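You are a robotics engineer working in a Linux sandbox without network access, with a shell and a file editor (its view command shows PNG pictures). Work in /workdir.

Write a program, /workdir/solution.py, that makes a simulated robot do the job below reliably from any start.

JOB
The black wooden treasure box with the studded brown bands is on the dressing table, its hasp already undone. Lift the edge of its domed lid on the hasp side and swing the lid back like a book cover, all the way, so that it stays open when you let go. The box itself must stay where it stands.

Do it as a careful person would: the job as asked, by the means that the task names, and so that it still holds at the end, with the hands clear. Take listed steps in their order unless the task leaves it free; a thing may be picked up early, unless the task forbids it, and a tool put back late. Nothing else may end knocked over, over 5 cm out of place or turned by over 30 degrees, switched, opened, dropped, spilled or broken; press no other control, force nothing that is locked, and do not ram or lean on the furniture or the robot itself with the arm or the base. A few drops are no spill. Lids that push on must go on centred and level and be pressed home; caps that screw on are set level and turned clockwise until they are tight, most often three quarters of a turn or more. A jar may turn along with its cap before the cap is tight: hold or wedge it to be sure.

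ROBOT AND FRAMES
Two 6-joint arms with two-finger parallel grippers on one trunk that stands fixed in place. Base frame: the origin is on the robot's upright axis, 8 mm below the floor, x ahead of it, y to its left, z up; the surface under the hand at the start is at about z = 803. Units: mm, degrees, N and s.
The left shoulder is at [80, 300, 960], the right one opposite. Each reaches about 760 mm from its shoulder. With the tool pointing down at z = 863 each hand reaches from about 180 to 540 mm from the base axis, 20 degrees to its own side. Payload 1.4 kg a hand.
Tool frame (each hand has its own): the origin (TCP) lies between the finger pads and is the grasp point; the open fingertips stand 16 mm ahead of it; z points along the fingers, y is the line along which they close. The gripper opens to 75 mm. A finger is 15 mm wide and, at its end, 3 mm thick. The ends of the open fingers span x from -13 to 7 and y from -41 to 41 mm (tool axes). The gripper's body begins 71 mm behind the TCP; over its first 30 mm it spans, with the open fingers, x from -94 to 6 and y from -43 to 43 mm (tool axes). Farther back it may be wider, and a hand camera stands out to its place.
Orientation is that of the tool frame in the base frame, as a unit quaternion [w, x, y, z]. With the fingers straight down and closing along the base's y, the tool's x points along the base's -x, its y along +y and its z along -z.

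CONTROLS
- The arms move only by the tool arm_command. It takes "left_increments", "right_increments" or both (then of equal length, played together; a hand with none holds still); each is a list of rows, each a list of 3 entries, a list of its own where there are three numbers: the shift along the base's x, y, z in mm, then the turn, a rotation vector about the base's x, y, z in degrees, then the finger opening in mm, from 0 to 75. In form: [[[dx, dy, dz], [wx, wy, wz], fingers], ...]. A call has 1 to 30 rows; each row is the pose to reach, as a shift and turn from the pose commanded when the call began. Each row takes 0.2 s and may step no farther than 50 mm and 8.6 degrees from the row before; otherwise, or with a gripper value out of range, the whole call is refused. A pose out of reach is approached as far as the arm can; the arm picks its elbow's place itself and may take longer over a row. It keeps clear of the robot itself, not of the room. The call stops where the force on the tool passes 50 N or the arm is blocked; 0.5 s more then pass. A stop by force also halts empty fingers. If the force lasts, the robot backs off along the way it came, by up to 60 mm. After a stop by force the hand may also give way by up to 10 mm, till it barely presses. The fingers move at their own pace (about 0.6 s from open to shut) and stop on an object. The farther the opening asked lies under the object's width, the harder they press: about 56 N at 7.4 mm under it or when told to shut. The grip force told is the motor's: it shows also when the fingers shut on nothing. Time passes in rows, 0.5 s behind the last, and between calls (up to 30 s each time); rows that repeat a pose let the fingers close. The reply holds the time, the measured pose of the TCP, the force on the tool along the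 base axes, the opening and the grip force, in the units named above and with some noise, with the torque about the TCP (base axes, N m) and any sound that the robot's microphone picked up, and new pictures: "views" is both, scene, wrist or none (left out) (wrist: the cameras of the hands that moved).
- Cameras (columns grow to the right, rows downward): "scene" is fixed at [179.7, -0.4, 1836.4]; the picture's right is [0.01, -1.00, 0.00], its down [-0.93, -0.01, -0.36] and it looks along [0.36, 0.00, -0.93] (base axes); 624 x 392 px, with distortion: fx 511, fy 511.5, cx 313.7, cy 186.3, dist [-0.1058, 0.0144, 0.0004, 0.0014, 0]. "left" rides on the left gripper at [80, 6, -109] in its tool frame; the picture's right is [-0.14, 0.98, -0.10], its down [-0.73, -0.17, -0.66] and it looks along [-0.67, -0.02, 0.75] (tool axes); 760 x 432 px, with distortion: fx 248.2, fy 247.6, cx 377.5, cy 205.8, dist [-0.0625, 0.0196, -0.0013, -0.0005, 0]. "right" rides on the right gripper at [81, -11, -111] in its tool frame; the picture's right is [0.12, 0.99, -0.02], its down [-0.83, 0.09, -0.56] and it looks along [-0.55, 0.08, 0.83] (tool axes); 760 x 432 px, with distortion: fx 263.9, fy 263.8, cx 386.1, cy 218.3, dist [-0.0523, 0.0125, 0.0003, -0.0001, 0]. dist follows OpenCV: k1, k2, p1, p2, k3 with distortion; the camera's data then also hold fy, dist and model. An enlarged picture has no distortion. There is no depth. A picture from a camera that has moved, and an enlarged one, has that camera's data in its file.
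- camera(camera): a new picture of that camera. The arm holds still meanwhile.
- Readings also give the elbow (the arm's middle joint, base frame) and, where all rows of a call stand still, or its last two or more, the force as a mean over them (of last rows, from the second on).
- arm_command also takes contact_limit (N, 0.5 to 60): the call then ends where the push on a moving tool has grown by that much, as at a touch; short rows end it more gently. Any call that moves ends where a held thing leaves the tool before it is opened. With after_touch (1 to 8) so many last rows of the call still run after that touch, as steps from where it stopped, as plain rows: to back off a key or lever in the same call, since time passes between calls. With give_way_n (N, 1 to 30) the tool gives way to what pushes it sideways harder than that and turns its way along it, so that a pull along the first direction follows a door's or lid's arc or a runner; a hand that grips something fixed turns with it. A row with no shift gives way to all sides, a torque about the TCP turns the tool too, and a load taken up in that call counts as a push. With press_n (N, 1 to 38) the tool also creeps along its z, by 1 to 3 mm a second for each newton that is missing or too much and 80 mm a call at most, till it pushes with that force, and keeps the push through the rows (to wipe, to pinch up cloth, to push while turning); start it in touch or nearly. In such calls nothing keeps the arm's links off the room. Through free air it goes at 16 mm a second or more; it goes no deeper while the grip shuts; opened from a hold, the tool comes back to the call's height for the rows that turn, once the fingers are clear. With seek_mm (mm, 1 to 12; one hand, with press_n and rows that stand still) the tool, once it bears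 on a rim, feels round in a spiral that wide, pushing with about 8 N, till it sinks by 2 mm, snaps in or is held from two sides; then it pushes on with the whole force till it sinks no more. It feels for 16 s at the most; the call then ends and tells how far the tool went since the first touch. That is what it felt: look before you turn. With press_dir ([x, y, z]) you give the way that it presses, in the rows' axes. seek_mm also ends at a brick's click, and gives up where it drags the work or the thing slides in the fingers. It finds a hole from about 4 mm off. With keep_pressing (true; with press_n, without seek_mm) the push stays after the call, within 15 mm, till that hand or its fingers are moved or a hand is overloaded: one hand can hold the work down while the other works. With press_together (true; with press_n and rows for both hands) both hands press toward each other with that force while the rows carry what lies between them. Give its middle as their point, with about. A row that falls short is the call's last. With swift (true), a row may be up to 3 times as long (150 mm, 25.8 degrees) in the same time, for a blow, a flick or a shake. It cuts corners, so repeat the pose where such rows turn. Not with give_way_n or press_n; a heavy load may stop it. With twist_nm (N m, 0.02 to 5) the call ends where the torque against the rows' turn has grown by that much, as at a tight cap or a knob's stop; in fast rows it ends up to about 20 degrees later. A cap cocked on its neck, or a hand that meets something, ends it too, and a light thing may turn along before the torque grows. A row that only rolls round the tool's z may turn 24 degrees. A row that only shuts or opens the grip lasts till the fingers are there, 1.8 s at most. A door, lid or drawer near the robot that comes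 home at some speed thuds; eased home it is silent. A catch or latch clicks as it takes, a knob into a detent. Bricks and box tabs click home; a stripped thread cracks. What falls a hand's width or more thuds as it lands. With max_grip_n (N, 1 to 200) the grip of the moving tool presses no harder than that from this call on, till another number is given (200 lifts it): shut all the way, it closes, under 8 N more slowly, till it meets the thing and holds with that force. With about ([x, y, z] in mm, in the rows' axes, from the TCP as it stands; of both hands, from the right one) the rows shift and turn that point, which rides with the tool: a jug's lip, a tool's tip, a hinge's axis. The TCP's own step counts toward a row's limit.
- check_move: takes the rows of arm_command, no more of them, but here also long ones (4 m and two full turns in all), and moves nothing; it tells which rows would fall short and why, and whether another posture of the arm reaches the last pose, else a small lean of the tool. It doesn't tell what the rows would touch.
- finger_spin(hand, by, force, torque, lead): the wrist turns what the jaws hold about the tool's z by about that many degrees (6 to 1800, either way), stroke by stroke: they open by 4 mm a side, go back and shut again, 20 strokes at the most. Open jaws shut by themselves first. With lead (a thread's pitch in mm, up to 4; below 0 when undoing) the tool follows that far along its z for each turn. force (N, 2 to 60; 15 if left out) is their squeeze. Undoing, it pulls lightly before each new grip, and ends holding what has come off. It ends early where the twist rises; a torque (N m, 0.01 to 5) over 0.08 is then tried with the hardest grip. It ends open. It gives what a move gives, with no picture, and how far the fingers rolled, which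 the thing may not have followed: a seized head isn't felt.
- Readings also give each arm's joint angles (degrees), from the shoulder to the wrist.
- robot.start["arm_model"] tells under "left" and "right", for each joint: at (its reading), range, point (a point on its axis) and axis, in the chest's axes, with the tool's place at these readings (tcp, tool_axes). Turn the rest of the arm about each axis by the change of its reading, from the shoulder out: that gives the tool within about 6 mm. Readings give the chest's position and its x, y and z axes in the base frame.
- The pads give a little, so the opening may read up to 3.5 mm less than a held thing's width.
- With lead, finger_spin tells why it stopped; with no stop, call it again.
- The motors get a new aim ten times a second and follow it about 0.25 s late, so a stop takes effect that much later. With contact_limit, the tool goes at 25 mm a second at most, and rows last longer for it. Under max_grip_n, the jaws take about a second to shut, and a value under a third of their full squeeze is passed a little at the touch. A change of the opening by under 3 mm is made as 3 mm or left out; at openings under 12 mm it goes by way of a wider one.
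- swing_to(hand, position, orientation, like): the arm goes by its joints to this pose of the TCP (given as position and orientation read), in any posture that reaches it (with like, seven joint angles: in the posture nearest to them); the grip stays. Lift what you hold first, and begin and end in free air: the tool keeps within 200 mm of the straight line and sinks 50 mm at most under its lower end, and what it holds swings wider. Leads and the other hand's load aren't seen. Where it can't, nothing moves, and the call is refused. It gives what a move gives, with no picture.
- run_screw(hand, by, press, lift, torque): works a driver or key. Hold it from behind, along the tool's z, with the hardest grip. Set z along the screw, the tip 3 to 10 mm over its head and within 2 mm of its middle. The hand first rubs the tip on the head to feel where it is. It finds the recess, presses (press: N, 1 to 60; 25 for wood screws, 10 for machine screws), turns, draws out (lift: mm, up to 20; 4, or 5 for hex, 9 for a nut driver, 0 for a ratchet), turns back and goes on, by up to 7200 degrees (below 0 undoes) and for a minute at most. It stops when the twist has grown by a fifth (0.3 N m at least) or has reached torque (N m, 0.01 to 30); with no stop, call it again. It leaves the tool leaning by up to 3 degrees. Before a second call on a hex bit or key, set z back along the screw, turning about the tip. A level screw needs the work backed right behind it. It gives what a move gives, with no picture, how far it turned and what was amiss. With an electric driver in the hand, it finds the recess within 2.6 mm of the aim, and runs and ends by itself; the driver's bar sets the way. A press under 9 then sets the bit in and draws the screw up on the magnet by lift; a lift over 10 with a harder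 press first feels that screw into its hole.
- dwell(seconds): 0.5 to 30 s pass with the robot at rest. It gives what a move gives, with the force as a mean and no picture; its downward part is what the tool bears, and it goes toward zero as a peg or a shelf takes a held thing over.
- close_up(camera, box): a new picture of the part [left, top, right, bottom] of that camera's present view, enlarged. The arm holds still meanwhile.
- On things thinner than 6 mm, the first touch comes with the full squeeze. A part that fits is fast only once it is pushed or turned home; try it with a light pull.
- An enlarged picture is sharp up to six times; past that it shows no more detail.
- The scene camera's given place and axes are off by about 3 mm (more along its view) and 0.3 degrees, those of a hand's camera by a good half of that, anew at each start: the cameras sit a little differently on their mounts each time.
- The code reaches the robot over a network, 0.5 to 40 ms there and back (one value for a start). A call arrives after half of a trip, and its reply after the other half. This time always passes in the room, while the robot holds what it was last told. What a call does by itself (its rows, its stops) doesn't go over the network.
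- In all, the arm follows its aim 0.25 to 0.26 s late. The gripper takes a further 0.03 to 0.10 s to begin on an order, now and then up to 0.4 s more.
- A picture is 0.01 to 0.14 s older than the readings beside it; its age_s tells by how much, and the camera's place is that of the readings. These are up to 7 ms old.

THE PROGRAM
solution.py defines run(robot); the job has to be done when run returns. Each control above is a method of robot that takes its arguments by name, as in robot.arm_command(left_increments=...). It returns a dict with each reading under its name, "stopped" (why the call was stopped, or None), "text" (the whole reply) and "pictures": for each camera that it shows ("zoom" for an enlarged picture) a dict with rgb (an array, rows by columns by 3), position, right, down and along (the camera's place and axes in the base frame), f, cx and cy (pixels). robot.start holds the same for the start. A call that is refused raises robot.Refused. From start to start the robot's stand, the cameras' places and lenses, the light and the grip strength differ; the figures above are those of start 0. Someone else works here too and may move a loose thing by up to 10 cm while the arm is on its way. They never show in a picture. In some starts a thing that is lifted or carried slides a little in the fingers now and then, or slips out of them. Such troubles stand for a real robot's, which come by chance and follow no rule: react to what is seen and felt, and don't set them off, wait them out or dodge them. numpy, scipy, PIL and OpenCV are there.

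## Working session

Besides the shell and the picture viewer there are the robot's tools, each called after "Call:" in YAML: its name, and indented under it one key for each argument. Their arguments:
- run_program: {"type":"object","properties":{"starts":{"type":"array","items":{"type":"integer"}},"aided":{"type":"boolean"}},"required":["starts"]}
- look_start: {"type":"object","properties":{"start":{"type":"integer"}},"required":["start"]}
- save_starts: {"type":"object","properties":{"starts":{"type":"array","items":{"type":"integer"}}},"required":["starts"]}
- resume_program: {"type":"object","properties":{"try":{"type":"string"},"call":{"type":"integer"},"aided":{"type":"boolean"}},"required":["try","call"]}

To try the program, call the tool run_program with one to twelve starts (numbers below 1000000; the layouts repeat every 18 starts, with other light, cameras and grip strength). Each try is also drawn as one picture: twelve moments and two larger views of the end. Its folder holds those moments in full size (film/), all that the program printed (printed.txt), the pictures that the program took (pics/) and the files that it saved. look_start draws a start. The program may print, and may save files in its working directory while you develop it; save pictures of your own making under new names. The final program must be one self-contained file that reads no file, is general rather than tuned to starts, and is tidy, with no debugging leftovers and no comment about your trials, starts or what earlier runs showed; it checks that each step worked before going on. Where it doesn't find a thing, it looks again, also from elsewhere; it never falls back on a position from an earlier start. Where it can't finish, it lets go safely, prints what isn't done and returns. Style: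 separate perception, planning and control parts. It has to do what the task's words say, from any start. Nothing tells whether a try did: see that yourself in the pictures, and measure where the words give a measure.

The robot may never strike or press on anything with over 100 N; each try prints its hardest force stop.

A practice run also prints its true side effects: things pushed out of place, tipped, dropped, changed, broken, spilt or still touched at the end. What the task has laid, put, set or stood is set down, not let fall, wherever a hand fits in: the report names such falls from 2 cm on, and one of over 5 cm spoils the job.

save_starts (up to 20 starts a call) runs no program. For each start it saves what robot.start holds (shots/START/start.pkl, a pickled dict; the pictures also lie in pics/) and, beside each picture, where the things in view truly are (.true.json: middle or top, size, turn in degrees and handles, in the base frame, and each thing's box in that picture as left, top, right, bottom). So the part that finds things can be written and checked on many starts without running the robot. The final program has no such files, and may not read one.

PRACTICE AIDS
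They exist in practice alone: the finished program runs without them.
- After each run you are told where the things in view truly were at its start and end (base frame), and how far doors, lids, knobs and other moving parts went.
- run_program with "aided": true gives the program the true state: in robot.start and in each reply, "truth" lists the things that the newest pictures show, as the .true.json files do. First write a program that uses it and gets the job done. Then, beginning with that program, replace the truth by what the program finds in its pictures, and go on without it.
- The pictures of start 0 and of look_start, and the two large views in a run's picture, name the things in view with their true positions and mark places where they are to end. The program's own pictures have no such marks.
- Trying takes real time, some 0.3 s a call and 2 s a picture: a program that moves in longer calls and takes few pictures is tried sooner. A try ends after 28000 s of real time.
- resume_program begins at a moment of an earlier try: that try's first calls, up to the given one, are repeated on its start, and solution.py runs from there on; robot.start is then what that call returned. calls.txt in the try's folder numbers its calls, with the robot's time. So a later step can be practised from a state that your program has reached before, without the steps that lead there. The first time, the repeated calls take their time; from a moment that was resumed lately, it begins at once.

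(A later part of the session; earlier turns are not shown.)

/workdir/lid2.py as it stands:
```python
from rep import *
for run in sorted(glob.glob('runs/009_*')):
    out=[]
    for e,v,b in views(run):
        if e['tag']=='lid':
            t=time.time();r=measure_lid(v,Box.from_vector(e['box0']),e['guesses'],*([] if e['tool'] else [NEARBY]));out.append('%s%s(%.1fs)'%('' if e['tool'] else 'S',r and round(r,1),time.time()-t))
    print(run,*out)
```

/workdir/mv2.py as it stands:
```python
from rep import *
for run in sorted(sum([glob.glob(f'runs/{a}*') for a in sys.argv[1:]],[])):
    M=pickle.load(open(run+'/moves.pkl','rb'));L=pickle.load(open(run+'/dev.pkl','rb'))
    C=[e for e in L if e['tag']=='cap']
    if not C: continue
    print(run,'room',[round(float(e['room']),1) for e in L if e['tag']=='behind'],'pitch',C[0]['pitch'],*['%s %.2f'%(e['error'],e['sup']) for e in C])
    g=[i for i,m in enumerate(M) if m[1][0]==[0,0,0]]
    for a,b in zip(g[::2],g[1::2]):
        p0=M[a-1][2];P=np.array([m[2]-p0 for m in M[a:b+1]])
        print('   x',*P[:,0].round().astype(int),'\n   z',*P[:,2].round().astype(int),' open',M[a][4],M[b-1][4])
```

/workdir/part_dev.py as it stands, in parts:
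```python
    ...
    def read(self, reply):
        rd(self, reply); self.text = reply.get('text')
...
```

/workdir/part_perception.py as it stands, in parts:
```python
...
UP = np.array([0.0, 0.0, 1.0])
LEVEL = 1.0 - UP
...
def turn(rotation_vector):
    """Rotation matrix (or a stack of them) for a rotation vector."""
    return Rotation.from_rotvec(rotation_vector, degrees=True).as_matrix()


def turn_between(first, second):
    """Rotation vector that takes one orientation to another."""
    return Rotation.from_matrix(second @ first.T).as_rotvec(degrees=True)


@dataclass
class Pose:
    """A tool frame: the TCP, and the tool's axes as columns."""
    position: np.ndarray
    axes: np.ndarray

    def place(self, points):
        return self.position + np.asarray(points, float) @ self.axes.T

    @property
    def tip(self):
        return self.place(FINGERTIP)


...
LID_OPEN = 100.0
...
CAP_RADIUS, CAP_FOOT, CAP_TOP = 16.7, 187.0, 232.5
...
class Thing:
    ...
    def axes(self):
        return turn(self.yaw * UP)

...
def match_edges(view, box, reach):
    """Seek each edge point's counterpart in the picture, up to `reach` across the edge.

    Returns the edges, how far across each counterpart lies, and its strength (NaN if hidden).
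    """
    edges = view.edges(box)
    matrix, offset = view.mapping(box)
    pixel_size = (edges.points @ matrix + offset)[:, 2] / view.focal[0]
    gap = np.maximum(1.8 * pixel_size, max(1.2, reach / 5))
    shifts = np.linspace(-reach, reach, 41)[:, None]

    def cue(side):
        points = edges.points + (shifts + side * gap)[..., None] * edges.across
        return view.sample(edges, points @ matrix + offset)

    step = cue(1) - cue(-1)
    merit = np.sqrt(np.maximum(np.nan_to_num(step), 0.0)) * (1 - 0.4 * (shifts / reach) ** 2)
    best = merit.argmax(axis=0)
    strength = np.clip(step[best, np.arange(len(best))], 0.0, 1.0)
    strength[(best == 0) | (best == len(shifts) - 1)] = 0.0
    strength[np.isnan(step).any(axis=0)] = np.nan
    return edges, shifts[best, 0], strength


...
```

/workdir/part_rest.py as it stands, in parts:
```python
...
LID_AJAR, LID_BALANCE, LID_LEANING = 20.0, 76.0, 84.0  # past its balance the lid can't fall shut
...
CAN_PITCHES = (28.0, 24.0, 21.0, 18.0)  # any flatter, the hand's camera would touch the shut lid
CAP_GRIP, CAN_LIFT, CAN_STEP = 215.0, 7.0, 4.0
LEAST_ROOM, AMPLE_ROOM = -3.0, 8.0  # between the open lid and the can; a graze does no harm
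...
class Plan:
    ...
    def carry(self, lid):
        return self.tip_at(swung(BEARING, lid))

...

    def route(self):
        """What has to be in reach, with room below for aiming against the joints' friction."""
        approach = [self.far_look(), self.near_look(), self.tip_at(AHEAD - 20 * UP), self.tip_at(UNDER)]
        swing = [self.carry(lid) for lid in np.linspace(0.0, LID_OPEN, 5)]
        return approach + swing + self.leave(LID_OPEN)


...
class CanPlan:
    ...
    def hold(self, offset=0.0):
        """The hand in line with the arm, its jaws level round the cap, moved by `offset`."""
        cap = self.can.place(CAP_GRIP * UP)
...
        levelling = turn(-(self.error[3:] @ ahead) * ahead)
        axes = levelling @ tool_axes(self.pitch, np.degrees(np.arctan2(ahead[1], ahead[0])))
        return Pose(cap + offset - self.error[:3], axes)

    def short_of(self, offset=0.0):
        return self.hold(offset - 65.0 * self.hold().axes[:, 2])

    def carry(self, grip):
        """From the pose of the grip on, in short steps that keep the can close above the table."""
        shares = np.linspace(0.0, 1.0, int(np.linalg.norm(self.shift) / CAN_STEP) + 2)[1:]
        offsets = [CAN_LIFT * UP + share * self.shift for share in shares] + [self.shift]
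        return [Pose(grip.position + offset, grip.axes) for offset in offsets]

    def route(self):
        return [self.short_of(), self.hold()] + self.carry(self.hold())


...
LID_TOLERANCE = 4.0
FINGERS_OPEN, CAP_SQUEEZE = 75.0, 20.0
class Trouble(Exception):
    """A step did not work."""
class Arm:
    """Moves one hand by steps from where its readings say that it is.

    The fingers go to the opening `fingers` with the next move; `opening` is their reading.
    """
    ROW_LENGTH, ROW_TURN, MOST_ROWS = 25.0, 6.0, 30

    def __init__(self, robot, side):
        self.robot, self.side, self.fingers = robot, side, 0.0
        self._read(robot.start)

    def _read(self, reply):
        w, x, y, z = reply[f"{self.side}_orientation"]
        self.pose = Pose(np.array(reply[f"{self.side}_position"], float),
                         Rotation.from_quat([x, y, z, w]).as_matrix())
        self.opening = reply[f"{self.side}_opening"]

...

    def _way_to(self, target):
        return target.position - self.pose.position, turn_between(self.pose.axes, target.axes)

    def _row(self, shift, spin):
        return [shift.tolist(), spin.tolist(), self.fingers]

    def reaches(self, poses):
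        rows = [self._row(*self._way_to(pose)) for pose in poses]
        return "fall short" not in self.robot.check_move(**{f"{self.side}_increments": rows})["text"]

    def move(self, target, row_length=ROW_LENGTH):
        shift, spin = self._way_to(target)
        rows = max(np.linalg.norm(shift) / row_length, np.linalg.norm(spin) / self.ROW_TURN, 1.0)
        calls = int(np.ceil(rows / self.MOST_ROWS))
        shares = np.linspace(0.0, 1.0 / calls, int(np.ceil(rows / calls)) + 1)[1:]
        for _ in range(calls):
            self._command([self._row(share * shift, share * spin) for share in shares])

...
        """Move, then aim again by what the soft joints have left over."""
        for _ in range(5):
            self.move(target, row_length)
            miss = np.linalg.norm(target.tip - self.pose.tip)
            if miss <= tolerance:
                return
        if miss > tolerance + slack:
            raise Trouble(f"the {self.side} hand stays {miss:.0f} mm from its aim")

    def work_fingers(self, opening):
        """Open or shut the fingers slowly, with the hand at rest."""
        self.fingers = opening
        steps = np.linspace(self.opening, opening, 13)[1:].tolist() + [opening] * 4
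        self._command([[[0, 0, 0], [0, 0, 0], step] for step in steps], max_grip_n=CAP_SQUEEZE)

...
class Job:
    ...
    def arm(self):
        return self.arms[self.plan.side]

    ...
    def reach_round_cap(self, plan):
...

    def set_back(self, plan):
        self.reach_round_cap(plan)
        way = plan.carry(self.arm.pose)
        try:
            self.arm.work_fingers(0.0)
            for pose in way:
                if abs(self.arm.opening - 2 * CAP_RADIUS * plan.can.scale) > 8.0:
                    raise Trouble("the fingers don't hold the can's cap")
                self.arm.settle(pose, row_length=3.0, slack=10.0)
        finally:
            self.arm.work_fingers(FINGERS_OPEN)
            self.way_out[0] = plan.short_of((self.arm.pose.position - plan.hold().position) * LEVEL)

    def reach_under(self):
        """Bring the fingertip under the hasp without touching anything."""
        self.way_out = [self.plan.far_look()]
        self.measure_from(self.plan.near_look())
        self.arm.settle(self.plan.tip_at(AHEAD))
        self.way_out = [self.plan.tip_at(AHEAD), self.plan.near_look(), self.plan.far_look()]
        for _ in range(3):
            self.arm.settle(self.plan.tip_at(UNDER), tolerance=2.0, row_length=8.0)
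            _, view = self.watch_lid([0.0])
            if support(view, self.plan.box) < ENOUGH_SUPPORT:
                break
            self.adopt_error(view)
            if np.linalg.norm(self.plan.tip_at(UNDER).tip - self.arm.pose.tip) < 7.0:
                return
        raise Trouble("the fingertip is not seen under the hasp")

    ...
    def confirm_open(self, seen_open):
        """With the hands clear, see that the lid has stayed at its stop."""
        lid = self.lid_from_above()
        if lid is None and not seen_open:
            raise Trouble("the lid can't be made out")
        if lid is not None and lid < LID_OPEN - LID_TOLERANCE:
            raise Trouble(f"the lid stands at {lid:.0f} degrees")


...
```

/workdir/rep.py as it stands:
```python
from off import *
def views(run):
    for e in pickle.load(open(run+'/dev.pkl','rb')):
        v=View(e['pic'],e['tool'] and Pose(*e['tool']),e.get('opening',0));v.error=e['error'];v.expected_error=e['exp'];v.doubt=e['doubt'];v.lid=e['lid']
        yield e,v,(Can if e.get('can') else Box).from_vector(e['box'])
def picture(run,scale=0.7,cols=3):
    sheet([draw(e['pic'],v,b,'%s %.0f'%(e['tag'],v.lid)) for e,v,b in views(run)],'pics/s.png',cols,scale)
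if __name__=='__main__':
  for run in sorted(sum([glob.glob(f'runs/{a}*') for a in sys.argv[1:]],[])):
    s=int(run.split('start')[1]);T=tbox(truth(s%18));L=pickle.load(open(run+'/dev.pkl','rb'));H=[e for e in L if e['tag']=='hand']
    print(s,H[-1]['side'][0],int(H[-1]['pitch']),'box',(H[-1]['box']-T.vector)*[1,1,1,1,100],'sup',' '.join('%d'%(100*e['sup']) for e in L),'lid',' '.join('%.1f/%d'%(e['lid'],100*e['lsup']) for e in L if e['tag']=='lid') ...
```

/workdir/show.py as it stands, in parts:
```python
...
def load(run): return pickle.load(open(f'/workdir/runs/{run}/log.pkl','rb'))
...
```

View /workdir/pics/s.png

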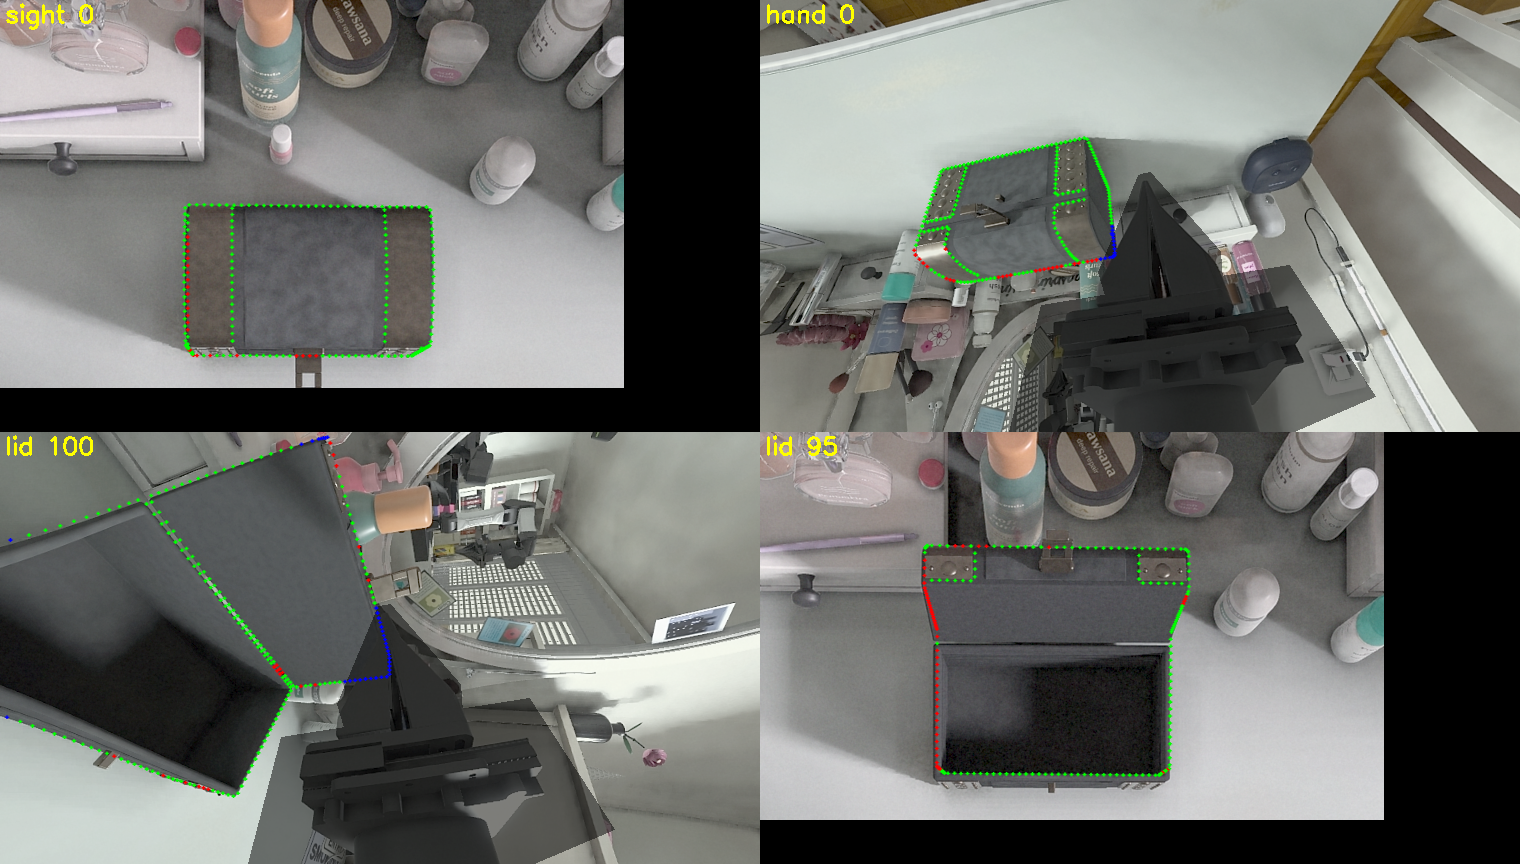

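```bash
cd /workdir && python3 - <<'E'
s=open('part_perception.py').read()
s=s.replace('''    merit = np.sqrt(np.maximum(np.nan_to_num(step), 0.0)) * (1 - 0.4 * (shifts / reach) ** 2)
    best = merit.argmax(axis=0)
    strength = np.clip(step[best, np.arange(len(best))], 0.0, 1.0)
    strength[(best == 0) | (best == len(shifts) - 1)] = 0.0
    strength[np.isnan(step).any(axis=0)] = np.nan
''','''    is_peak = (step[1:-1] > step[:-2]) & (step[1:-1] >= step[2:])
    peaks = np.where(np.pad(is_peak, ((1, 1), (0, 0))), np.clip(step, 0.0, 1.0), 0.0)
    best = (np.sqrt(peaks) * (1 - 0.4 * (shifts / reach) ** 2)).argmax(axis=0)
    strength = peaks[best, np.arange(len(best))]
    strength[np.isnan(step).any(axis=0)] = np.nan
''')
open('part_perception.py','w').write(s)
s=open('part_rest.py').read()
s=s.replace('''        if lid is not None and lid < LID_OPEN - LID_TOLERANCE:
            raise Trouble(f"the lid stands''','''        if lid is not None and lid < (LID_LEANING if seen_open else LID_OPEN - LID_TOLERANCE):
            raise Trouble(f"the lid stands''')
s=s.replace('''        self._read(robot.start)
''','''        self._read(robot.start)
        self.aim = self.pose
''')
s=s.replace('''    The fingers go to the opening `fingers` with the next move; `opening` is their reading.
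''','''    `pose` and `opening` are the readings; `aim` and `fingers` are what is commanded.
''')
s=s.replace('''    def _way_to(self, target):
        return target.position - self.pose.position, turn_between(self.pose.axes, target.axes)

''','')
s=s.replace('self._row(*self._way_to(pose))','self._row(*self.pose.way_to(pose))')
s=s.replace('''    def move(self, target, row_length=ROW_LENGTH):
        shift, spin = self._way_to(target)
''','''    def move_by(self, shift, spin, row_length):
        self.aim = Pose(self.aim.position + shift, turn(spin) @ self.aim.axes)
''')
s=s.replace('''    def settle(self''','''    def move(self, target, row_length=ROW_LENGTH):
        self.move_by(*self.pose.way_to(target), row_length)

    def settle(self''')
a=s.index('    def carry(self, grip):');b=s.index('    def route(self):\n        return [self.short_of()')
s=s[:a]+'''    def carry(self, grip):
        """From the pose of the grip on, in short steps that keep the can close above the table."""
        shares = np.linspace(0.0, 1.0, int(np.linalg.norm(self.shift) / CAN_STEP) + 2)
        return [grip.moved(CAN_LIFT * UP + share * self.shift) for share in shares]

'''+s[b:]
a=s.index('    def set_back(self');b=s.index('    def reach_under')
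s=s[:a]+'''    def set_back(self, plan):
        """Carry the can; then aim as for an empty hand, so that the table takes over its weight."""
        self.reach_round_cap(plan)
        way, unladen = plan.carry(self.arm.pose), self.arm.aim.moved(plan.shift)
        try:
            self.arm.work_fingers(0.0)
            for pose in way:
                if abs(self.arm.opening - 2 * CAP_RADIUS * plan.can.scale) > 8.0:
                    raise Trouble("the fingers don't hold the can's cap")
                self.arm.settle(pose, tolerance=4.0, row_length=4.0, slack=10.0)
            self.arm.move_by(*self.arm.aim.way_to(unladen), row_length=3.0)
        finally:
            self.arm.work_fingers(FINGERS_OPEN)
            self.way_out[0] = plan.short_of((self.arm.pose.position - plan.hold().position) * LEVEL)

'''+s[b:]
s=s.replace('CAP_GRIP, CAN_LIFT, CAN_STEP = 215.0, 7.0, 4.0','CAP_GRIP, CAN_LIFT, CAN_STEP = 215.0, 9.0, 4.0')
open('part_rest.py','w').write(s)
s=open('part_perception.py').read()
s=s.replace('''def turn_between(first, second):
    """Rotation vector that takes one orientation to another."""
    return Rotation.from_matrix(second @ first.T).as_rotvec(degrees=True)


''','')
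s=s.replace('''    @property
    def tip(self):''','''    def moved(self, shift):
        return Pose(self.position + shift, self.axes)

    def way_to(self, other):
        """The shift and the rotation vector that lead to another pose."""
        spin = Rotation.from_matrix(other.axes @ self.axes.T).as_rotvec(degrees=True)
        return other.position - self.position, spin

    @property
    def tip(self):''')
open('part_perception.py','w').write(s)
E
cat > part_truth.py <<'E'

_run2 = run
def run(robot):
    st = Arm.settle
    def settle(self, target, *a, **k):
        st(self, target, *a, **k)
        if k.get('row_length') in (6.0, 12.0) and self.fingers == 0:
            t = robot.camera(camera=self.side)['truth']
            if isinstance(t, dict): t = t.get('things', t)
            T = {x['name']: x for x in t}
            if 'treasure box lid' in T: _TR.append(T['treasure box lid'])
    Arm.settle = settle
    try: _run2(robot)
    finally: _pk.dump(_TR, open('tr.pkl', 'wb'))
_TR = []
E
cat part_perception.py part_rest.py part_dev.py part_truth.py > solution.py; python3 -c "import solution"; sed -i "s/glob.glob('runs\/009_\*')/glob.glob('runs\/009_*')+glob.glob('runs\/01[1-3]_*')/; s/'%s%s(%.1fs)'%(\(.*\),time.time()-t))/'%s%s'%(\1))/" lid2.py; python3 lid2.py; python3 off.py | awk '{printf "%s:%s ", $1,$3}'
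```

```text
runs/009_start111 0.1 19.7 102.1 S99.9
runs/009_start112 0.1 20.7 100.1 S99.7 S99.6
runs/009_start114 -0.0 20.1 101.7 S99.6
runs/009_start115 0.3 20.2 99.8 S100.0
runs/009_start116 0.1 20.4 99.7 S99.4
runs/009_start118 0.2 20.7 99.8 S100.1 S99.9
runs/009_start119 0.1 19.4 100.8 S99.7
runs/009_start120 0.0 20.6 100.6 S99.3
runs/009_start121 0.0 19.9 96.0 S100.0
runs/009_start123 0.0 22.2 100.1 S99.8
runs/011_start114 0.0 20.7 98.7 S99.2
runs/012_start112 0.2 20.9 99.8 S99.5
runs/012_start128 0.1 20.6 102.5 S99.6
runs/012_start131 S-0.8 0.1 20.7 100.3 S99.6
runs/012_start140 0.1 20.2 98.3 S99.4
runs/013_start200 0.0 20.4 100.1 S99.8
runs/013_start201 0.1 18.9 100.7 S99.6
runs/013_start202 0.2 21.6 100.0 S100.0
runs/013_start203 0.3 0.1 21.0 102.5 S100.1
runs/013_start204 0.4 0.1 20.1 102.0 S99.2
runs/013_start209 1.0 22.8 100.2 S99.5
runs/013_start215 0.1 19.6 99.4 S99.2 S99.2 S99.2 S99.2 S99.1 S99.2 S99.1
runs/013_start218 -0.1 20.8 99.1 S100.0
0:0.82 1:0.84 2:0.91 3:0.92 4:0.85 5:0.63 6:0.75 7:0.86 8:0.73 9:0.74 10:0.97 11:0.97 12:0.84 13:0.65 14:0.79 15:0.84 16:0.80 17:0.86 18:0.84 19:0.84 23:0.78 28:0.86 1000:0.78 54321:0.91 
```

Call:
run_program:
  starts: [202,209]
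  aided: true

```text
start 202: the program ran to its end; ended at 127 s after 139 calls; force stops 0; side effects: none; picture: runs/014_start202/film.png
truly, at the start (base frame, mm): treasure box lid middle [567.0, 66.0, 896.0], turned to -0.0 degrees (shut 0.0, open 100.0); speaker play button middle [567.0, 425.0, 824.0], slid to -0.0 (shut 0.0, open 2.0); speaker power button middle [562.0, 453.0, 824.0], slid to -0.0 (shut 0.0, open 2.0); portable radio speaker middle [589.0, 443.0, 802.0], turned -80.0 degrees; charging cable plug middle [497.0, -508.0, 786.0], turned 112.0 degrees; no smoking sign middle [571.0, -463.0, 783.0], turned -89.0 degrees; mascara cap middle [643.0, -384.0, 792.0], turned -63.0 degrees; treasure box hasp middle [480.0, 56.0, 890.0], turned to 100.0 degrees (shut 0.0, open 100.0); white charging cable middle [538.0, -523.0, 786.0]; lilac liner brush middle [676.0, 268.0, 886.0], turned -168.0 degrees; silver mascara middle [667.0, -370.0, 792.0], turned -63.0 degrees; no entry sign middle [596.0, -496.0, 784.0], turned -91.0 degrees; square perfume bottle middle [690.0, 348.0, 922.0], turned -78.0 degrees; treasure box middle [562.0, 66.0, 827.0], turned -84.0 degrees; square perfume bottle cap middle [690.0, 348.0, 968.0], turned -78.0 degrees; charging cable plug middle [561.0, -549.0, 788.0], turned -96.0 degrees
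truly, at the end (base frame, mm): treasure box lid middle [667.0, 78.0, 930.0], turned to 100.0 degrees (shut 0.0, open 100.0); speaker play button middle [567.0, 425.0, 824.0], slid to -0.0 (shut 0.0, open 2.0); speaker power button middle [562.0, 453.0, 824.0], slid to -0.0 (shut 0.0, open 2.0); charging cable plug middle [497.0, -508.0, 786.0], turned 112.0 degrees; portable radio speaker middle [589.0, 443.0, 802.0], turned -80.0 degrees; no smoking sign middle [571.0, -463.0, 783.0], turned -89.0 degrees; white charging cable middle [538.0, -523.0, 786.0]; mascara cap middle [643.0, -384.0, 792.0], turned -63.0 degrees; square perfume bottle cap middle [690.0, 348.0, 968.0], turned -78.0 degrees; lilac liner brush middle [676.0, 268.0, 886.0], turned -168.0 degrees; square perfume bottle middle [690.0, 348.0, 922.0], turned -78.0 degrees; pink body mist cap middle [694.0, 397.0, 993.0], turned -56.0 degrees; charging cable plug middle [561.0, -549.0, 788.0], turned -96.0 degrees; no entry sign middle [596.0, -496.0, 784.0], turned -91.0 degrees; pink body mist middle [694.0, 397.0, 934.0], turned -56.0 degrees; treasure box middle [569.0, 62.0, 827.0], turned -81.0 degrees
truly, parts that move: treasure box lid turns from 0 (shut) to 100 (open) degrees: -0 at the start, -0 to 100 on the way, 100 at the end; speaker play button slides from 0 (shut) to 2 (open) mm: -0 at the start, -0 to -0 on the way, -0 at the end; speaker power button slides from 0 (shut) to 2 (open) mm: -0 at the start, -0 to -0 on the way, -0 at the end; treasure box hasp turns from 0 (shut) to 100 (open) degrees: 100 at the start, 100 to 100 on the way, 100 at the end; curler handle turns from 0 (shut) to 15 (open) degrees: -0 at the start, -0 to -0 on the way, -0 at the end; wide table drawer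 slides from 0 (shut) to 288 (open) mm: -0 at the start, -0 to -0 on the way, -0 at the end; lotion pump slides from 0 (shut) to 9 (open) mm: -0 at the start, -0 to -0 on the way, -0 at the end; peach perfume bottle spray button slides from 0 (shut) to 4 (open) mm: -0 at the start, -0 to -0 on the way, -0 at the end
can [697.2 114.4 770.5] room -15.6
can [729.3 127.  770. ] room 16.5
The lid is open all the way and the hands are clear.

start 209: the program ran to its end; ended at 121 s after 141 calls; force stops 0; side effects: none; picture: runs/014_start209/film.png
truly, at the start (base frame, mm): treasure box lid middle [518.0, -71.0, 854.0], turned to -0.0 degrees (shut 0.0, open 100.0); dry shampoo can cap middle [581.0, -352.0, 839.0], turned 176.0 degrees; speaker power button middle [587.0, 288.0, 784.0], slid to -0.0 (shut 0.0, open 1.0); dry shampoo can middle [581.0, -352.0, 787.0], turned 176.0 degrees; speaker play button middle [586.0, 261.0, 784.0], slid to -0.0 (shut 0.0, open 1.0); roll-on cap middle [621.0, -239.0, 821.0], turned -158.0 degrees; portable radio speaker middle [610.0, 274.0, 764.0], turned -91.0 degrees; treasure box hasp middle [434.0, -64.0, 848.0], turned to 100.0 degrees (shut 0.0, open 100.0); roll-on deodorant middle [621.0, -239.0, 788.0], turned -158.0 degrees; powder jar lid middle [659.0, -383.0, 864.0], turned -95.0 degrees; small face mist cap middle [668.0, -323.0, 842.0], turned -131.0 degrees; powder jar middle [659.0, -383.0, 852.0], turned -95.0 degrees; setting spray middle [640.0, -440.0, 892.0], turned -138.0 degrees; treasure box middle [513.0, -71.0, 788.0], turned -95.0 degrees; deodorant spray button middle [678.0, -285.0, 921.0], slid to -0.0 (shut 0.0, open 3.0); mascara cap middle [563.0, -529.0, 814.0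], turned -145.0 degrees
truly, at the end (base frame, mm): treasure box lid middle [612.0, -80.0, 887.0], turned to 100.0 degrees (shut 0.0, open 100.0); dry shampoo can cap middle [581.0, -352.0, 839.0], turned 176.0 degrees; dry shampoo can middle [581.0, -352.0, 787.0], turned 176.0 degrees; speaker power button middle [587.0, 288.0, 784.0], slid to -0.0 (shut 0.0, open 1.0); speaker play button middle [586.0, 261.0, 784.0], slid to -0.0 (shut 0.0, open 1.0); setting spray cap middle [640.0, -440.0, 952.0], turned -138.0 degrees; charging cable plug middle [343.0, -590.0, 749.0], turned 100.0 degrees; no smoking sign middle [420.0, -562.0, 745.0], turned -100.0 degrees; mascara cap middle [563.0, -529.0, 814.0], turned -145.0 degrees; roll-on cap middle [621.0, -239.0, 821.0], turned -158.0 degrees; setting spray middle [640.0, -440.0, 892.0], turned -138.0 degrees; portable radio speaker middle [610.0, 274.0, 764.0], turned -91.0 degrees; white charging cable middle [378.0, -611.0, 748.0]; powder jar lid middle [659.0, -383.0, 864.0], turned -95.0 degrees; deodorant spray button middle [678.0, -285.0, 921.0], slid to -0.0 (shut 0.0, open 3.0); powder jar middle [659.0, -383.0, 852.0], turned -95.0 degrees
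truly, parts that move: treasure box lid turns from 0 (shut) to 100 (open) degrees: -0 at the start, -0 to 100 on the way, 100 at the end; speaker power button slides from 0 (shut) to 1 (open) mm: -0 at the start, -0 to -0 on the way, -0 at the end; speaker play button slides from 0 (shut) to 1 (open) mm: -0 at the start, -0 to -0 on the way, -0 at the end; treasure box hasp turns from 0 (shut) to 100 (open) degrees: 100 at the start, 100 to 100 on the way, 100 at the end; deodorant spray button slides from 0 (shut) to 3 (open) mm: -0 at the start, -0 to -0 on the way, -0 at the end; lotion pump slides from 0 (shut) to 9 (open) mm: -0 at the start, -0 to -0 on the way, -0 at the end; peach perfume bottle spray button slides from 0 (shut) to 4 (open) mm: -0 at the start, -0 to -0 on the way, -0 at the end; wide table drawer slides from 0 (shut) to 273 (open) mm: -0 at the start, -0 to -0 on the way, -0 at the end
can [ 651.5 -107.8  739.8] room -4.2
can [ 662.2 -108.5  739.5] room 6.8
The lid is open all the way and the hands are clear.
```

```bash
cd /workdir && python3 mv2.py 014; python3 - <<'E'
import pickle,glob
for r in sorted(glob.glob('runs/014*')):
    T=pickle.load(open(r+'/tr.pkl','rb'));print(T[0])
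    k=[k for k in T[0] if k not in('name','centre','size','yaw','tilt','foot_top_z','box','pivot')]
    print(*['%s:%s'%(t.get('at',t.get('angle')),[round(a-b) for a,b in zip(t['pivot'],T[0]['pivot'])]) for t in T])
E
```

```text
runs/014_start202 room [-15.6, 16.5] pitch 28.0 [-1.6 -9.   1.8 -0.6 -3.2 -0.8] 0.93 [-2.1 -8.1  3.6 -1.  -4.6 -0.8] 1.00
   x 0 -2 -3 -2 1 3 8 12 15 20 23 28 24 
   z 0 0 1 2 9 11 11 10 10 9 10 2 -5  open 33.8 33.8
runs/014_start209 room [-4.2, 6.8] pitch 28.0 [-0.2 -2.8  2.6 -0.1  1.  -1.7] 1.00 [-4.9  0.1 -0.2 -0.2  0.1 -1.8] 0.88 [-4.5  0.1 -0.  -0.1 -0.2 -1.8] 0.92
   x 0 -1 -2 -2 -2 -1 3 6 7 6 7 9 13 12 12 
   z 0 1 1 2 2 2 10 17 18 10 2 7 12 0 0  open 31.0 30.7
{'name': 'treasure box lid', 'centre': [567.0, 66.0, 896.0], 'handles': [[501.0, 59.0, 889.0]], 'moves': 'turns', 'axis': [-0.11, 0.99, 0.0], 'pivot': [628.0, 73.0, 874.0], 'now': -0.0, 'shut_open': [0.0, 100.0]}
None:[0, 0, 0] None:[0, 0, 0] None:[0, 0, 0] None:[1, 0, 0] None:[0, 0, 0] None:[1, 0, 0] None:[2, 0, 0] None:[3, 0, 0] None:[3, 0, 0] None:[3, 0, 0] None:[3, 0, 0] None:[4, 0, 0] None:[4, 0, 0] None:[4, 0, 0] None:[4, 0, 0] None:[4, 0, 0] None:[4, 0, 0] None:[4, 0, 0] None:[4, 0, 0] None:[4, 0, 0] None:[7, 0, 0] None:[7, 0, 0] None:[7, 0, 0] None:[7, 0, 0] None:[7, 0, 0] None:[7, 0, 0]
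{'name': 'treasure box lid', 'centre': [518.0, -71.0, 854.0], 'handles': [[454.0, -66.0, 848.0]], 'moves': 'turns', 'axis': [0.09, 1.0, 0.0], 'pivot': [576.0, -77.0, 833.0], 'now': -0.0, 'shut_open': [0.0, 100.0]}
None:[0, 0, 0] None:[0, 0, 0] None:[0, 0, 0] None:[0, 0, 0] None:[1, 0, 0] None:[1, 1, 0] None:[1, 1, 0] None:[2, 0, 0] None:[2, 0, 0] None:[2, 0, 0] None:[2, 0, 0] None:[2, 0, 0] None:[2, 0, 0] None:[2, 0, 0] None:[2, 0, 0] None:[2, 0, 0] None:[2, 0, 0] None:[2, 0, 0] None:[2, 0, 0] None:[2, 0, 0] None:[2, 0, 0] None:[4, 0, 0] None:[4, 0, 0] None:[4, 0, 0] None:[4, 0, 0] None:[4, 0, 0]
```

```bash
cd /workdir && cat part_perception.py part_rest.py > solution.py && python3 -c "import solution" && cat part_rest.py
```

```text
# ----------------------------------------------------------------------------
# Planning
# ----------------------------------------------------------------------------

PITCHES = (14.0, 20.0, 26.0, 32.0)  # of the fingers below level; the flattest pushes the box least
TOE_IN = 6.0
BEARING = (HASP_ROOT + HASP_END) / 2  # where the fingertip carries the lid
UNDER = BEARING - 28 * UP
AHEAD = UNDER - [40.0, 0.0, 0.0]
SWING_STEP = 4.0
LID_AJAR, LID_BALANCE, LID_LEANING = 20.0, 76.0, 84.0  # past its balance the lid can't fall shut
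FOLLOW_THROUGH = 2.0

SHOULDER = np.array([80.0, 300.0, 960.0])
CAN_PITCHES = (28.0, 24.0, 21.0, 18.0)  # any flatter, the hand's camera would touch the shut lid
CAP_GRIP, CAN_LIFT, CAN_STEP = 215.0, 9.0, 4.0
LEAST_ROOM, AMPLE_ROOM = -3.0, 8.0  # between the open lid and the can; a graze does no harm
MOST_CAN_SHIFT = 31.0


def tool_axes(pitch, yaw=0.0, roll=0.0):
    """The fingers point `pitch` below level toward `yaw`; with no roll they close sideways."""
    down = np.diag([-1.0, 1.0, -1.0])
    return turn(yaw * UP) @ turn([0.0, pitch - 90.0, 0.0]) @ down @ turn([0.0, 0.0, roll])


def rest_pose(side, spread=320.0):
    """High and to the side, out of the scene camera's view of the table."""
    return Pose(np.array([300.0, OUTWARD[side] * spread, 1000.0]), tool_axes(80.0))


def swing_angles(start, end):
    """Lid angles in small steps from `start` (left out) to `end`."""
    count = max(1, int(np.ceil(abs(end - start) / SWING_STEP)))
    return np.linspace(start, end, count + 1)[1:]


@dataclass
class Plan:
    """One hand's poses for a box, as its readings should tell them.

    `tip_error` is how far the fingertip truly lies from where it is read.
    """
    box: Box
    side: str
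    pitch: float
    tip_error: np.ndarray

    def tip_at(self, point):
        """The flat fingers, camera to the outside, with their tip at a point of the box frame."""
        outward = OUTWARD[self.side]
        axes = tool_axes(self.pitch, self.box.yaw - outward * TOE_IN, outward * 90.0)
        return Pose(self.box.place(point) - self.tip_error - axes @ FINGERTIP, axes)

    def far_look(self):
        """Higher than the box, where the hand's camera sees all of it beside the fingers."""
        place = self.box.place([-85.0, OUTWARD[self.side] * 165.0, 85.0])
        return Pose(place, tool_axes(65.0, self.box.yaw))

    def near_look(self):
        return self.tip_at([HASP_END[0] - 37.0, OUTWARD[self.side] * 15.0, 15.0])

    def carry(self, lid):
        return self.tip_at(swung(BEARING, lid))

    def leave(self, lid):
        """Upward first, so that the fingers can't drag the lid's edge, then toward the robot."""
        tip = swung(BEARING, lid)
        return [self.tip_at(tip + [-15.0, 0.0, 22.0]), self.tip_at([-60.0, 0.0, tip[2] + 22.0])]

    def route(self):
        """What has to be in reach, with room below for aiming against the joints' friction."""
        approach = [self.far_look(), self.near_look(), self.tip_at(AHEAD - 20 * UP), self.tip_at(UNDER)]
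        swing = [self.carry(lid) for lid in np.linspace(0.0, LID_OPEN, 5)]
        return approach + swing + self.leave(LID_OPEN)


def room_for_lid(box, can):
    """The gap between the open lid and the can; below zero the lid would push it."""
    x, y, _ = box.local(can.origin)
    return box.scale * max(x - LID_REACH, abs(y) - HALF_WIDTH) - can.scale * CAN_RADIUS


@dataclass
class CanPlan:
    """One hand's poses for taking the can by its cap and setting it back by `shift`.

    `error` is the shift and turn from the hand's readings to where it truly is.
    """
    can: Can
    shift: np.ndarray
    side: str
    pitch: float
    error: np.ndarray

    def hold(self, offset=0.0):
        """The hand in line with the arm, its jaws level round the cap, moved by `offset`."""
        cap = self.can.place(CAP_GRIP * UP)
        ahead = unit((cap - SHOULDER * [1.0, OUTWARD[self.side], 1.0]) * LEVEL)
        levelling = turn(-(self.error[3:] @ ahead) * ahead)
        axes = levelling @ tool_axes(self.pitch, np.degrees(np.arctan2(ahead[1], ahead[0])))
        return Pose(cap + offset - self.error[:3], axes)

    def short_of(self, offset=0.0):
        return self.hold(offset - 65.0 * self.hold().axes[:, 2])

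    def carry(self, grip):
        """From the pose of the grip on, in short steps that keep the can close above the table."""
        shares = np.linspace(0.0, 1.0, int(np.linalg.norm(self.shift) / CAN_STEP) + 2)
        return [grip.moved(CAN_LIFT * UP + share * self.shift) for share in shares]

    def route(self):
        return [self.short_of(), self.hold()] + self.carry(self.hold())


# ----------------------------------------------------------------------------
# Control
# ----------------------------------------------------------------------------

ATTEMPTS = 4
LID_TOLERANCE = 4.0
FINGERS_OPEN, CAP_SQUEEZE = 75.0, 20.0


class Trouble(Exception):
    """A step did not work."""


class Arm:
    """Moves one hand by steps from where its readings say that it is.

    `pose` and `opening` are the readings; `aim` and `fingers` are what is commanded.
    """
    ROW_LENGTH, ROW_TURN, MOST_ROWS = 25.0, 6.0, 30

    def __init__(self, robot, side):
        self.robot, self.side, self.fingers = robot, side, 0.0
        self._read(robot.start)
        self.aim = self.pose

    def _read(self, reply):
        w, x, y, z = reply[f"{self.side}_orientation"]
        self.pose = Pose(np.array(reply[f"{self.side}_position"], float),
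                         Rotation.from_quat([x, y, z, w]).as_matrix())
        self.opening = reply[f"{self.side}_opening"]

    def _command(self, rows, **options):
        reply = self.robot.arm_command(**{f"{self.side}_increments": rows}, **options)
        self._read(reply)
        if reply["stopped"]:
            raise Trouble(f"the {self.side} arm was stopped: {reply['stopped']}")

    def _row(self, shift, spin):
        return [shift.tolist(), spin.tolist(), self.fingers]

    def reaches(self, poses):
        rows = [self._row(*self.pose.way_to(pose)) for pose in poses]
        return "fall short" not in self.robot.check_move(**{f"{self.side}_increments": rows})["text"]

    def move_by(self, shift, spin, row_length):
        self.aim = Pose(self.aim.position + shift, turn(spin) @ self.aim.axes)
        rows = max(np.linalg.norm(shift) / row_length, np.linalg.norm(spin) / self.ROW_TURN, 1.0)
        calls = int(np.ceil(rows / self.MOST_ROWS))
        shares = np.linspace(0.0, 1.0 / calls, int(np.ceil(rows / calls)) + 1)[1:]
        for _ in range(calls):
            self._command([self._row(share * shift, share * spin) for share in shares])

    def move(self, target, row_length=ROW_LENGTH):
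        self.move_by(*self.pose.way_to(target), row_length)

    def settle(self, target, tolerance=2.5, row_length=ROW_LENGTH, slack=5.0):
        """Move, then aim again by what the soft joints have left over."""
        for _ in range(5):
            self.move(target, row_length)
            miss = np.linalg.norm(target.tip - self.pose.tip)
            if miss <= tolerance:
                return
        if miss > tolerance + slack:
            raise Trouble(f"the {self.side} hand stays {miss:.0f} mm from its aim")

    def work_fingers(self, opening):
        """Open or shut the fingers slowly, with the hand at rest."""
        self.fingers = opening
        steps = np.linspace(self.opening, opening, 13)[1:].tolist() + [opening] * 4
        self._command([[[0, 0, 0], [0, 0, 0], step] for step in steps], max_grip_n=CAP_SQUEEZE)

    def wait(self, seconds):
        self._read(self.robot.dwell(seconds=seconds))

    def look(self):
        self.wait(0.5)
        return View(self.robot.camera(camera=self.side)["pictures"][self.side], self.pose, self.opening)


class Job:
    """The steps of opening the lid; each checks its result and raises Trouble if it failed."""

    def __init__(self, robot):
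        self.robot = robot
        self.arms = {side: Arm(robot, side) for side in OUTWARD}
        self.plan = None
        self.views = []
        self.hand_error = np.zeros(6)
        self.can_home = None
        self.way_out = []  # poses by which the working hand gets clear from where it is now

    @property
    def arm(self):
        return self.arms[self.plan.side]

    def attempt(self, other_hand):
        lid = self.lid_from_above() if self.plan else None
        seen_open = False
        if lid is None or lid < LID_AJAR:
            self.survey(other_hand)
            self.make_room(other_hand)
            self.reach_under()
            self.lift_edge()
            seen_open = self.swing_back()
            self.withdraw()
        elif lid < LID_OPEN - LID_TOLERANCE:
            self.push_home(lid)
        self.confirm_open(seen_open)

    def survey(self, other_hand):
        """Find the box, choose the hand, and measure the box with that hand's camera too."""
        box, overview = self.find_box()
        self.views, self.hand_error = [overview], np.zeros(6)
        sides = sorted(OUTWARD, key=lambda side: OUTWARD[side] * box.origin[1], reverse=not other_hand)
        self.choose_plan(box, sides)
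        self.measure_from(self.plan.far_look(), height_doubt=30.0)
        self.choose_plan(self.plan.box, [self.plan.side])

    def scene_view(self):
        return View(self.robot.camera(camera="scene")["pictures"]["scene"])

    def scene_close_up(self, view, box):
        return View(self.robot.close_up(camera="scene", box=frame_round(view, box))["pictures"]["zoom"])

    def sightings(self):
        """The likeliest box in one view after another: the scene camera's, then the hands'."""
        for spread in (320.0, 400.0):
            for side, arm in self.arms.items():
                arm.move(rest_pose(side, spread))
            whole = self.scene_view()
            box = search_table(whole)
            if support(whole, box) >= ENOUGH_SUPPORT / 2:
                view = self.scene_close_up(whole, box)
                view.error = whole.error
                yield refine(box, [view], USUAL_BOX, ANYWHERE), view
        for side, arm in self.arms.items():
            arm.move(rest_pose(side, 220.0))
            view = arm.look()
            arm.move(rest_pose(side))
            yield search_table(view), view

    def find_box(self):
        for box, view in self.sightings():
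            if support(view, box) >= ENOUGH_SUPPORT:
                return box, view
        raise Trouble("no camera shows the shut box")

    def choose_plan(self, box, sides):
        for side in sides:
            for pitch in PITCHES:
                plan = Plan(box, side, pitch, self.hand_error[:3])
                if self.arms[side].reaches(plan.route()):
                    self.plan = plan
                    return
        raise Trouble("the lid's path is out of reach")

    def measure_from(self, pose, height_doubt=0.0):
        """Look with the hand, and fit the box and the hand's error to all pictures so far."""
        self.arm.settle(pose, tolerance=8.0)
        view = self.arm.look()
        box = align_hand_view(view, self.plan.box, self.views[0].position, height_doubt)
        self.views.append(view)
        box = refine(box, self.views, USUAL_BOX, ANYWHERE)
        if support(view, box) < ENOUGH_SUPPORT or (np.abs(view.error) > 3.5 * HAND_DOUBT).any():
            raise Trouble("the hand's camera doesn't show the box where it was")
        self.plan.box = box
        self.adopt_error(view)

    def adopt_error(self, view):
        self.hand_error, self.plan.tip_error = view.error, view.error[:3]

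    def watch_lid(self, guesses):
        """The lid's angle (None if unclear) as the working hand's camera shows it, and the view."""
        view = self.arm.look()
        view.expected_error, view.doubt = self.hand_error, DRIFT_DOUBT
        return measure_lid(view, self.plan.box, guesses), view

    def make_room(self, other_hand):
        """If the lid would knock against the tall can behind the box, set the can back a little."""
        for _ in range(3):
            box = self.plan.box
            can = search_behind(self.views[0], box)
            if can is None or room_for_lid(box, can) >= LEAST_ROOM:
                return
            self.can_home = self.can_home or can
            allowed = MOST_CAN_SHIFT - np.linalg.norm(can.origin - self.can_home.origin)
            length = min(AMPLE_ROOM - room_for_lid(box, can), allowed)
            if length < 5.0:
                return
            self.set_back(self.choose_can_plan(can, length * box.axes[:, 0]))
            self.withdraw()
            self.survey(other_hand)

    def choose_can_plan(self, can, shift):
        for pitch in CAN_PITCHES:
            plan = CanPlan(can, shift, self.plan.side, pitch, self.hand_error)
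            if self.arm.reaches(plan.route()):
                return plan
        raise Trouble("the can that stands in the lid's way is out of reach")

    def sight_can(self, plan, doubt):
        """Correct the plan by where the hand's camera shows the can."""
        view = self.arm.look()
        view.expected_error, view.doubt = plan.error, doubt
        align_hand_view(view, plan.can)
        refine(plan.can, [view], plan.can, FIXED)
        if support(view, plan.can) < ENOUGH_CAN_SUPPORT:
            raise Trouble("the hand's camera doesn't show the can where it was")
        plan.error = view.error

    def reach_round_cap(self, plan):
        self.arm.fingers = FINGERS_OPEN
        self.way_out = [self.plan.far_look()]
        self.arm.settle(plan.short_of(15.0 * UP), tolerance=8.0)
        self.sight_can(plan, HAND_DOUBT)
        self.arm.settle(plan.short_of())
        self.way_out.insert(0, plan.short_of())
        for _ in range(3):
            self.arm.settle(plan.hold(), tolerance=2.0, row_length=8.0)
            self.sight_can(plan, DRIFT_DOUBT)
            miss = (plan.hold().position - self.arm.pose.position) @ self.arm.pose.axes
            if (np.abs(miss) < [6.0, 3.0, 6.0]).all():
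                return
        raise Trouble("the can's cap is not seen between the fingers")

    def set_back(self, plan):
        """Carry the can; then aim as for an empty hand, so that the table takes over its weight."""
        self.reach_round_cap(plan)
        way, unladen = plan.carry(self.arm.pose), self.arm.aim.moved(plan.shift)
        try:
            self.arm.work_fingers(0.0)
            for pose in way:
                if abs(self.arm.opening - 2 * CAP_RADIUS * plan.can.scale) > 8.0:
                    raise Trouble("the fingers don't hold the can's cap")
                self.arm.settle(pose, tolerance=4.0, row_length=4.0, slack=10.0)
            self.arm.move_by(*self.arm.aim.way_to(unladen), row_length=3.0)
        finally:
            self.arm.work_fingers(FINGERS_OPEN)
            self.way_out[0] = plan.short_of((self.arm.pose.position - plan.hold().position) * LEVEL)

    def reach_under(self):
        """Bring the fingertip under the hasp without touching anything."""
        self.way_out = [self.plan.far_look()]
        self.measure_from(self.plan.near_look())
        self.arm.settle(self.plan.tip_at(AHEAD))
        self.way_out = [self.plan.tip_at(AHEAD), self.plan.near_look(), self.plan.far_look()]
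        for _ in range(3):
            self.arm.settle(self.plan.tip_at(UNDER), tolerance=2.0, row_length=8.0)
            _, view = self.watch_lid([0.0])
            if support(view, self.plan.box) < ENOUGH_SUPPORT:
                break
            self.adopt_error(view)
            if np.linalg.norm(self.plan.tip_at(UNDER).tip - self.arm.pose.tip) < 7.0:
                return
        raise Trouble("the fingertip is not seen under the hasp")

    def carry(self, start, end):
        """Follow the lid's arc. Short of its balance, the way out sets the lid down again."""
        for lid in swing_angles(start, end):
            if lid < LID_BALANCE:
                self.way_out.insert(0, self.arm.pose)
            else:
                self.way_out = self.plan.leave(lid)
            self.arm.settle(self.plan.carry(lid), row_length=6.0)

    def lift_edge(self):
        self.carry(-3 * SWING_STEP, LID_AJAR)
        lid, _ = self.watch_lid([LID_AJAR, 0.0])
        if lid is not None and lid < LID_TOLERANCE:
            self.way_out = self.plan.leave(LID_AJAR) + [self.plan.far_look()]
            raise Trouble("the lid did not come up")

    def swing_back(self):
        """Carry the lid past its balance, and on to its stop unless it has sunk there by itself."""
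        self.carry(LID_AJAR, LID_LEANING)
        if self.lid_at_stop():
            return True
        self.carry(LID_LEANING, LID_OPEN + FOLLOW_THROUGH)
        return self.lid_at_stop()

    def lid_at_stop(self):
        self.arm.wait(1.0)
        lid, _ = self.watch_lid([LID_OPEN, LID_LEANING, 0.0])
        return lid is not None and lid > LID_OPEN - LID_TOLERANCE

    def withdraw(self):
        if self.plan is None:
            return
        while self.way_out:
            self.arm.settle(self.way_out.pop(0), tolerance=6.0, row_length=12.0)
        self.arm.fingers = 0.0
        self.arm.move(rest_pose(self.plan.side))

    def lid_from_above(self):
        view = self.scene_close_up(self.scene_view(), self.plan.box)
        return measure_lid(view, self.plan.box, [LID_OPEN, LID_LEANING, 0.0], NEARBY)

    def push_home(self, lid):
        """Return to a lid that leans back short of its stop."""
        start = lid - 2 * SWING_STEP
        for pose in reversed(self.plan.leave(start)):
            self.arm.settle(pose, tolerance=6.0)
            self.way_out.insert(0, pose)
        self.carry(start, LID_OPEN + 2 * FOLLOW_THROUGH)
        self.withdraw()

    def confirm_open(self, seen_open):
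        """With the hands clear, see that the lid has stayed at its stop."""
        lid = self.lid_from_above()
        if lid is None and not seen_open:
            raise Trouble("the lid can't be made out")
        if lid is not None and lid < (LID_LEANING if seen_open else LID_OPEN - LID_TOLERANCE):
            raise Trouble(f"the lid stands at {lid:.0f} degrees")


def run(robot):
    job = Job(robot)
    for attempt in range(ATTEMPTS):
        try:
            job.attempt(other_hand=attempt == 2)
            print("The lid is open all the way and the hands are clear.")
            return
        except (Trouble, robot.Refused) as trouble:
            print(f"Attempt {attempt + 1}: {trouble}.")
        try:
            job.withdraw()
        except (Trouble, robot.Refused) as trouble:
            print(f"The hand could not get clear: {trouble}.")
            break
    print("Not done: the lid of the treasure box is not seen open all the way.")
```

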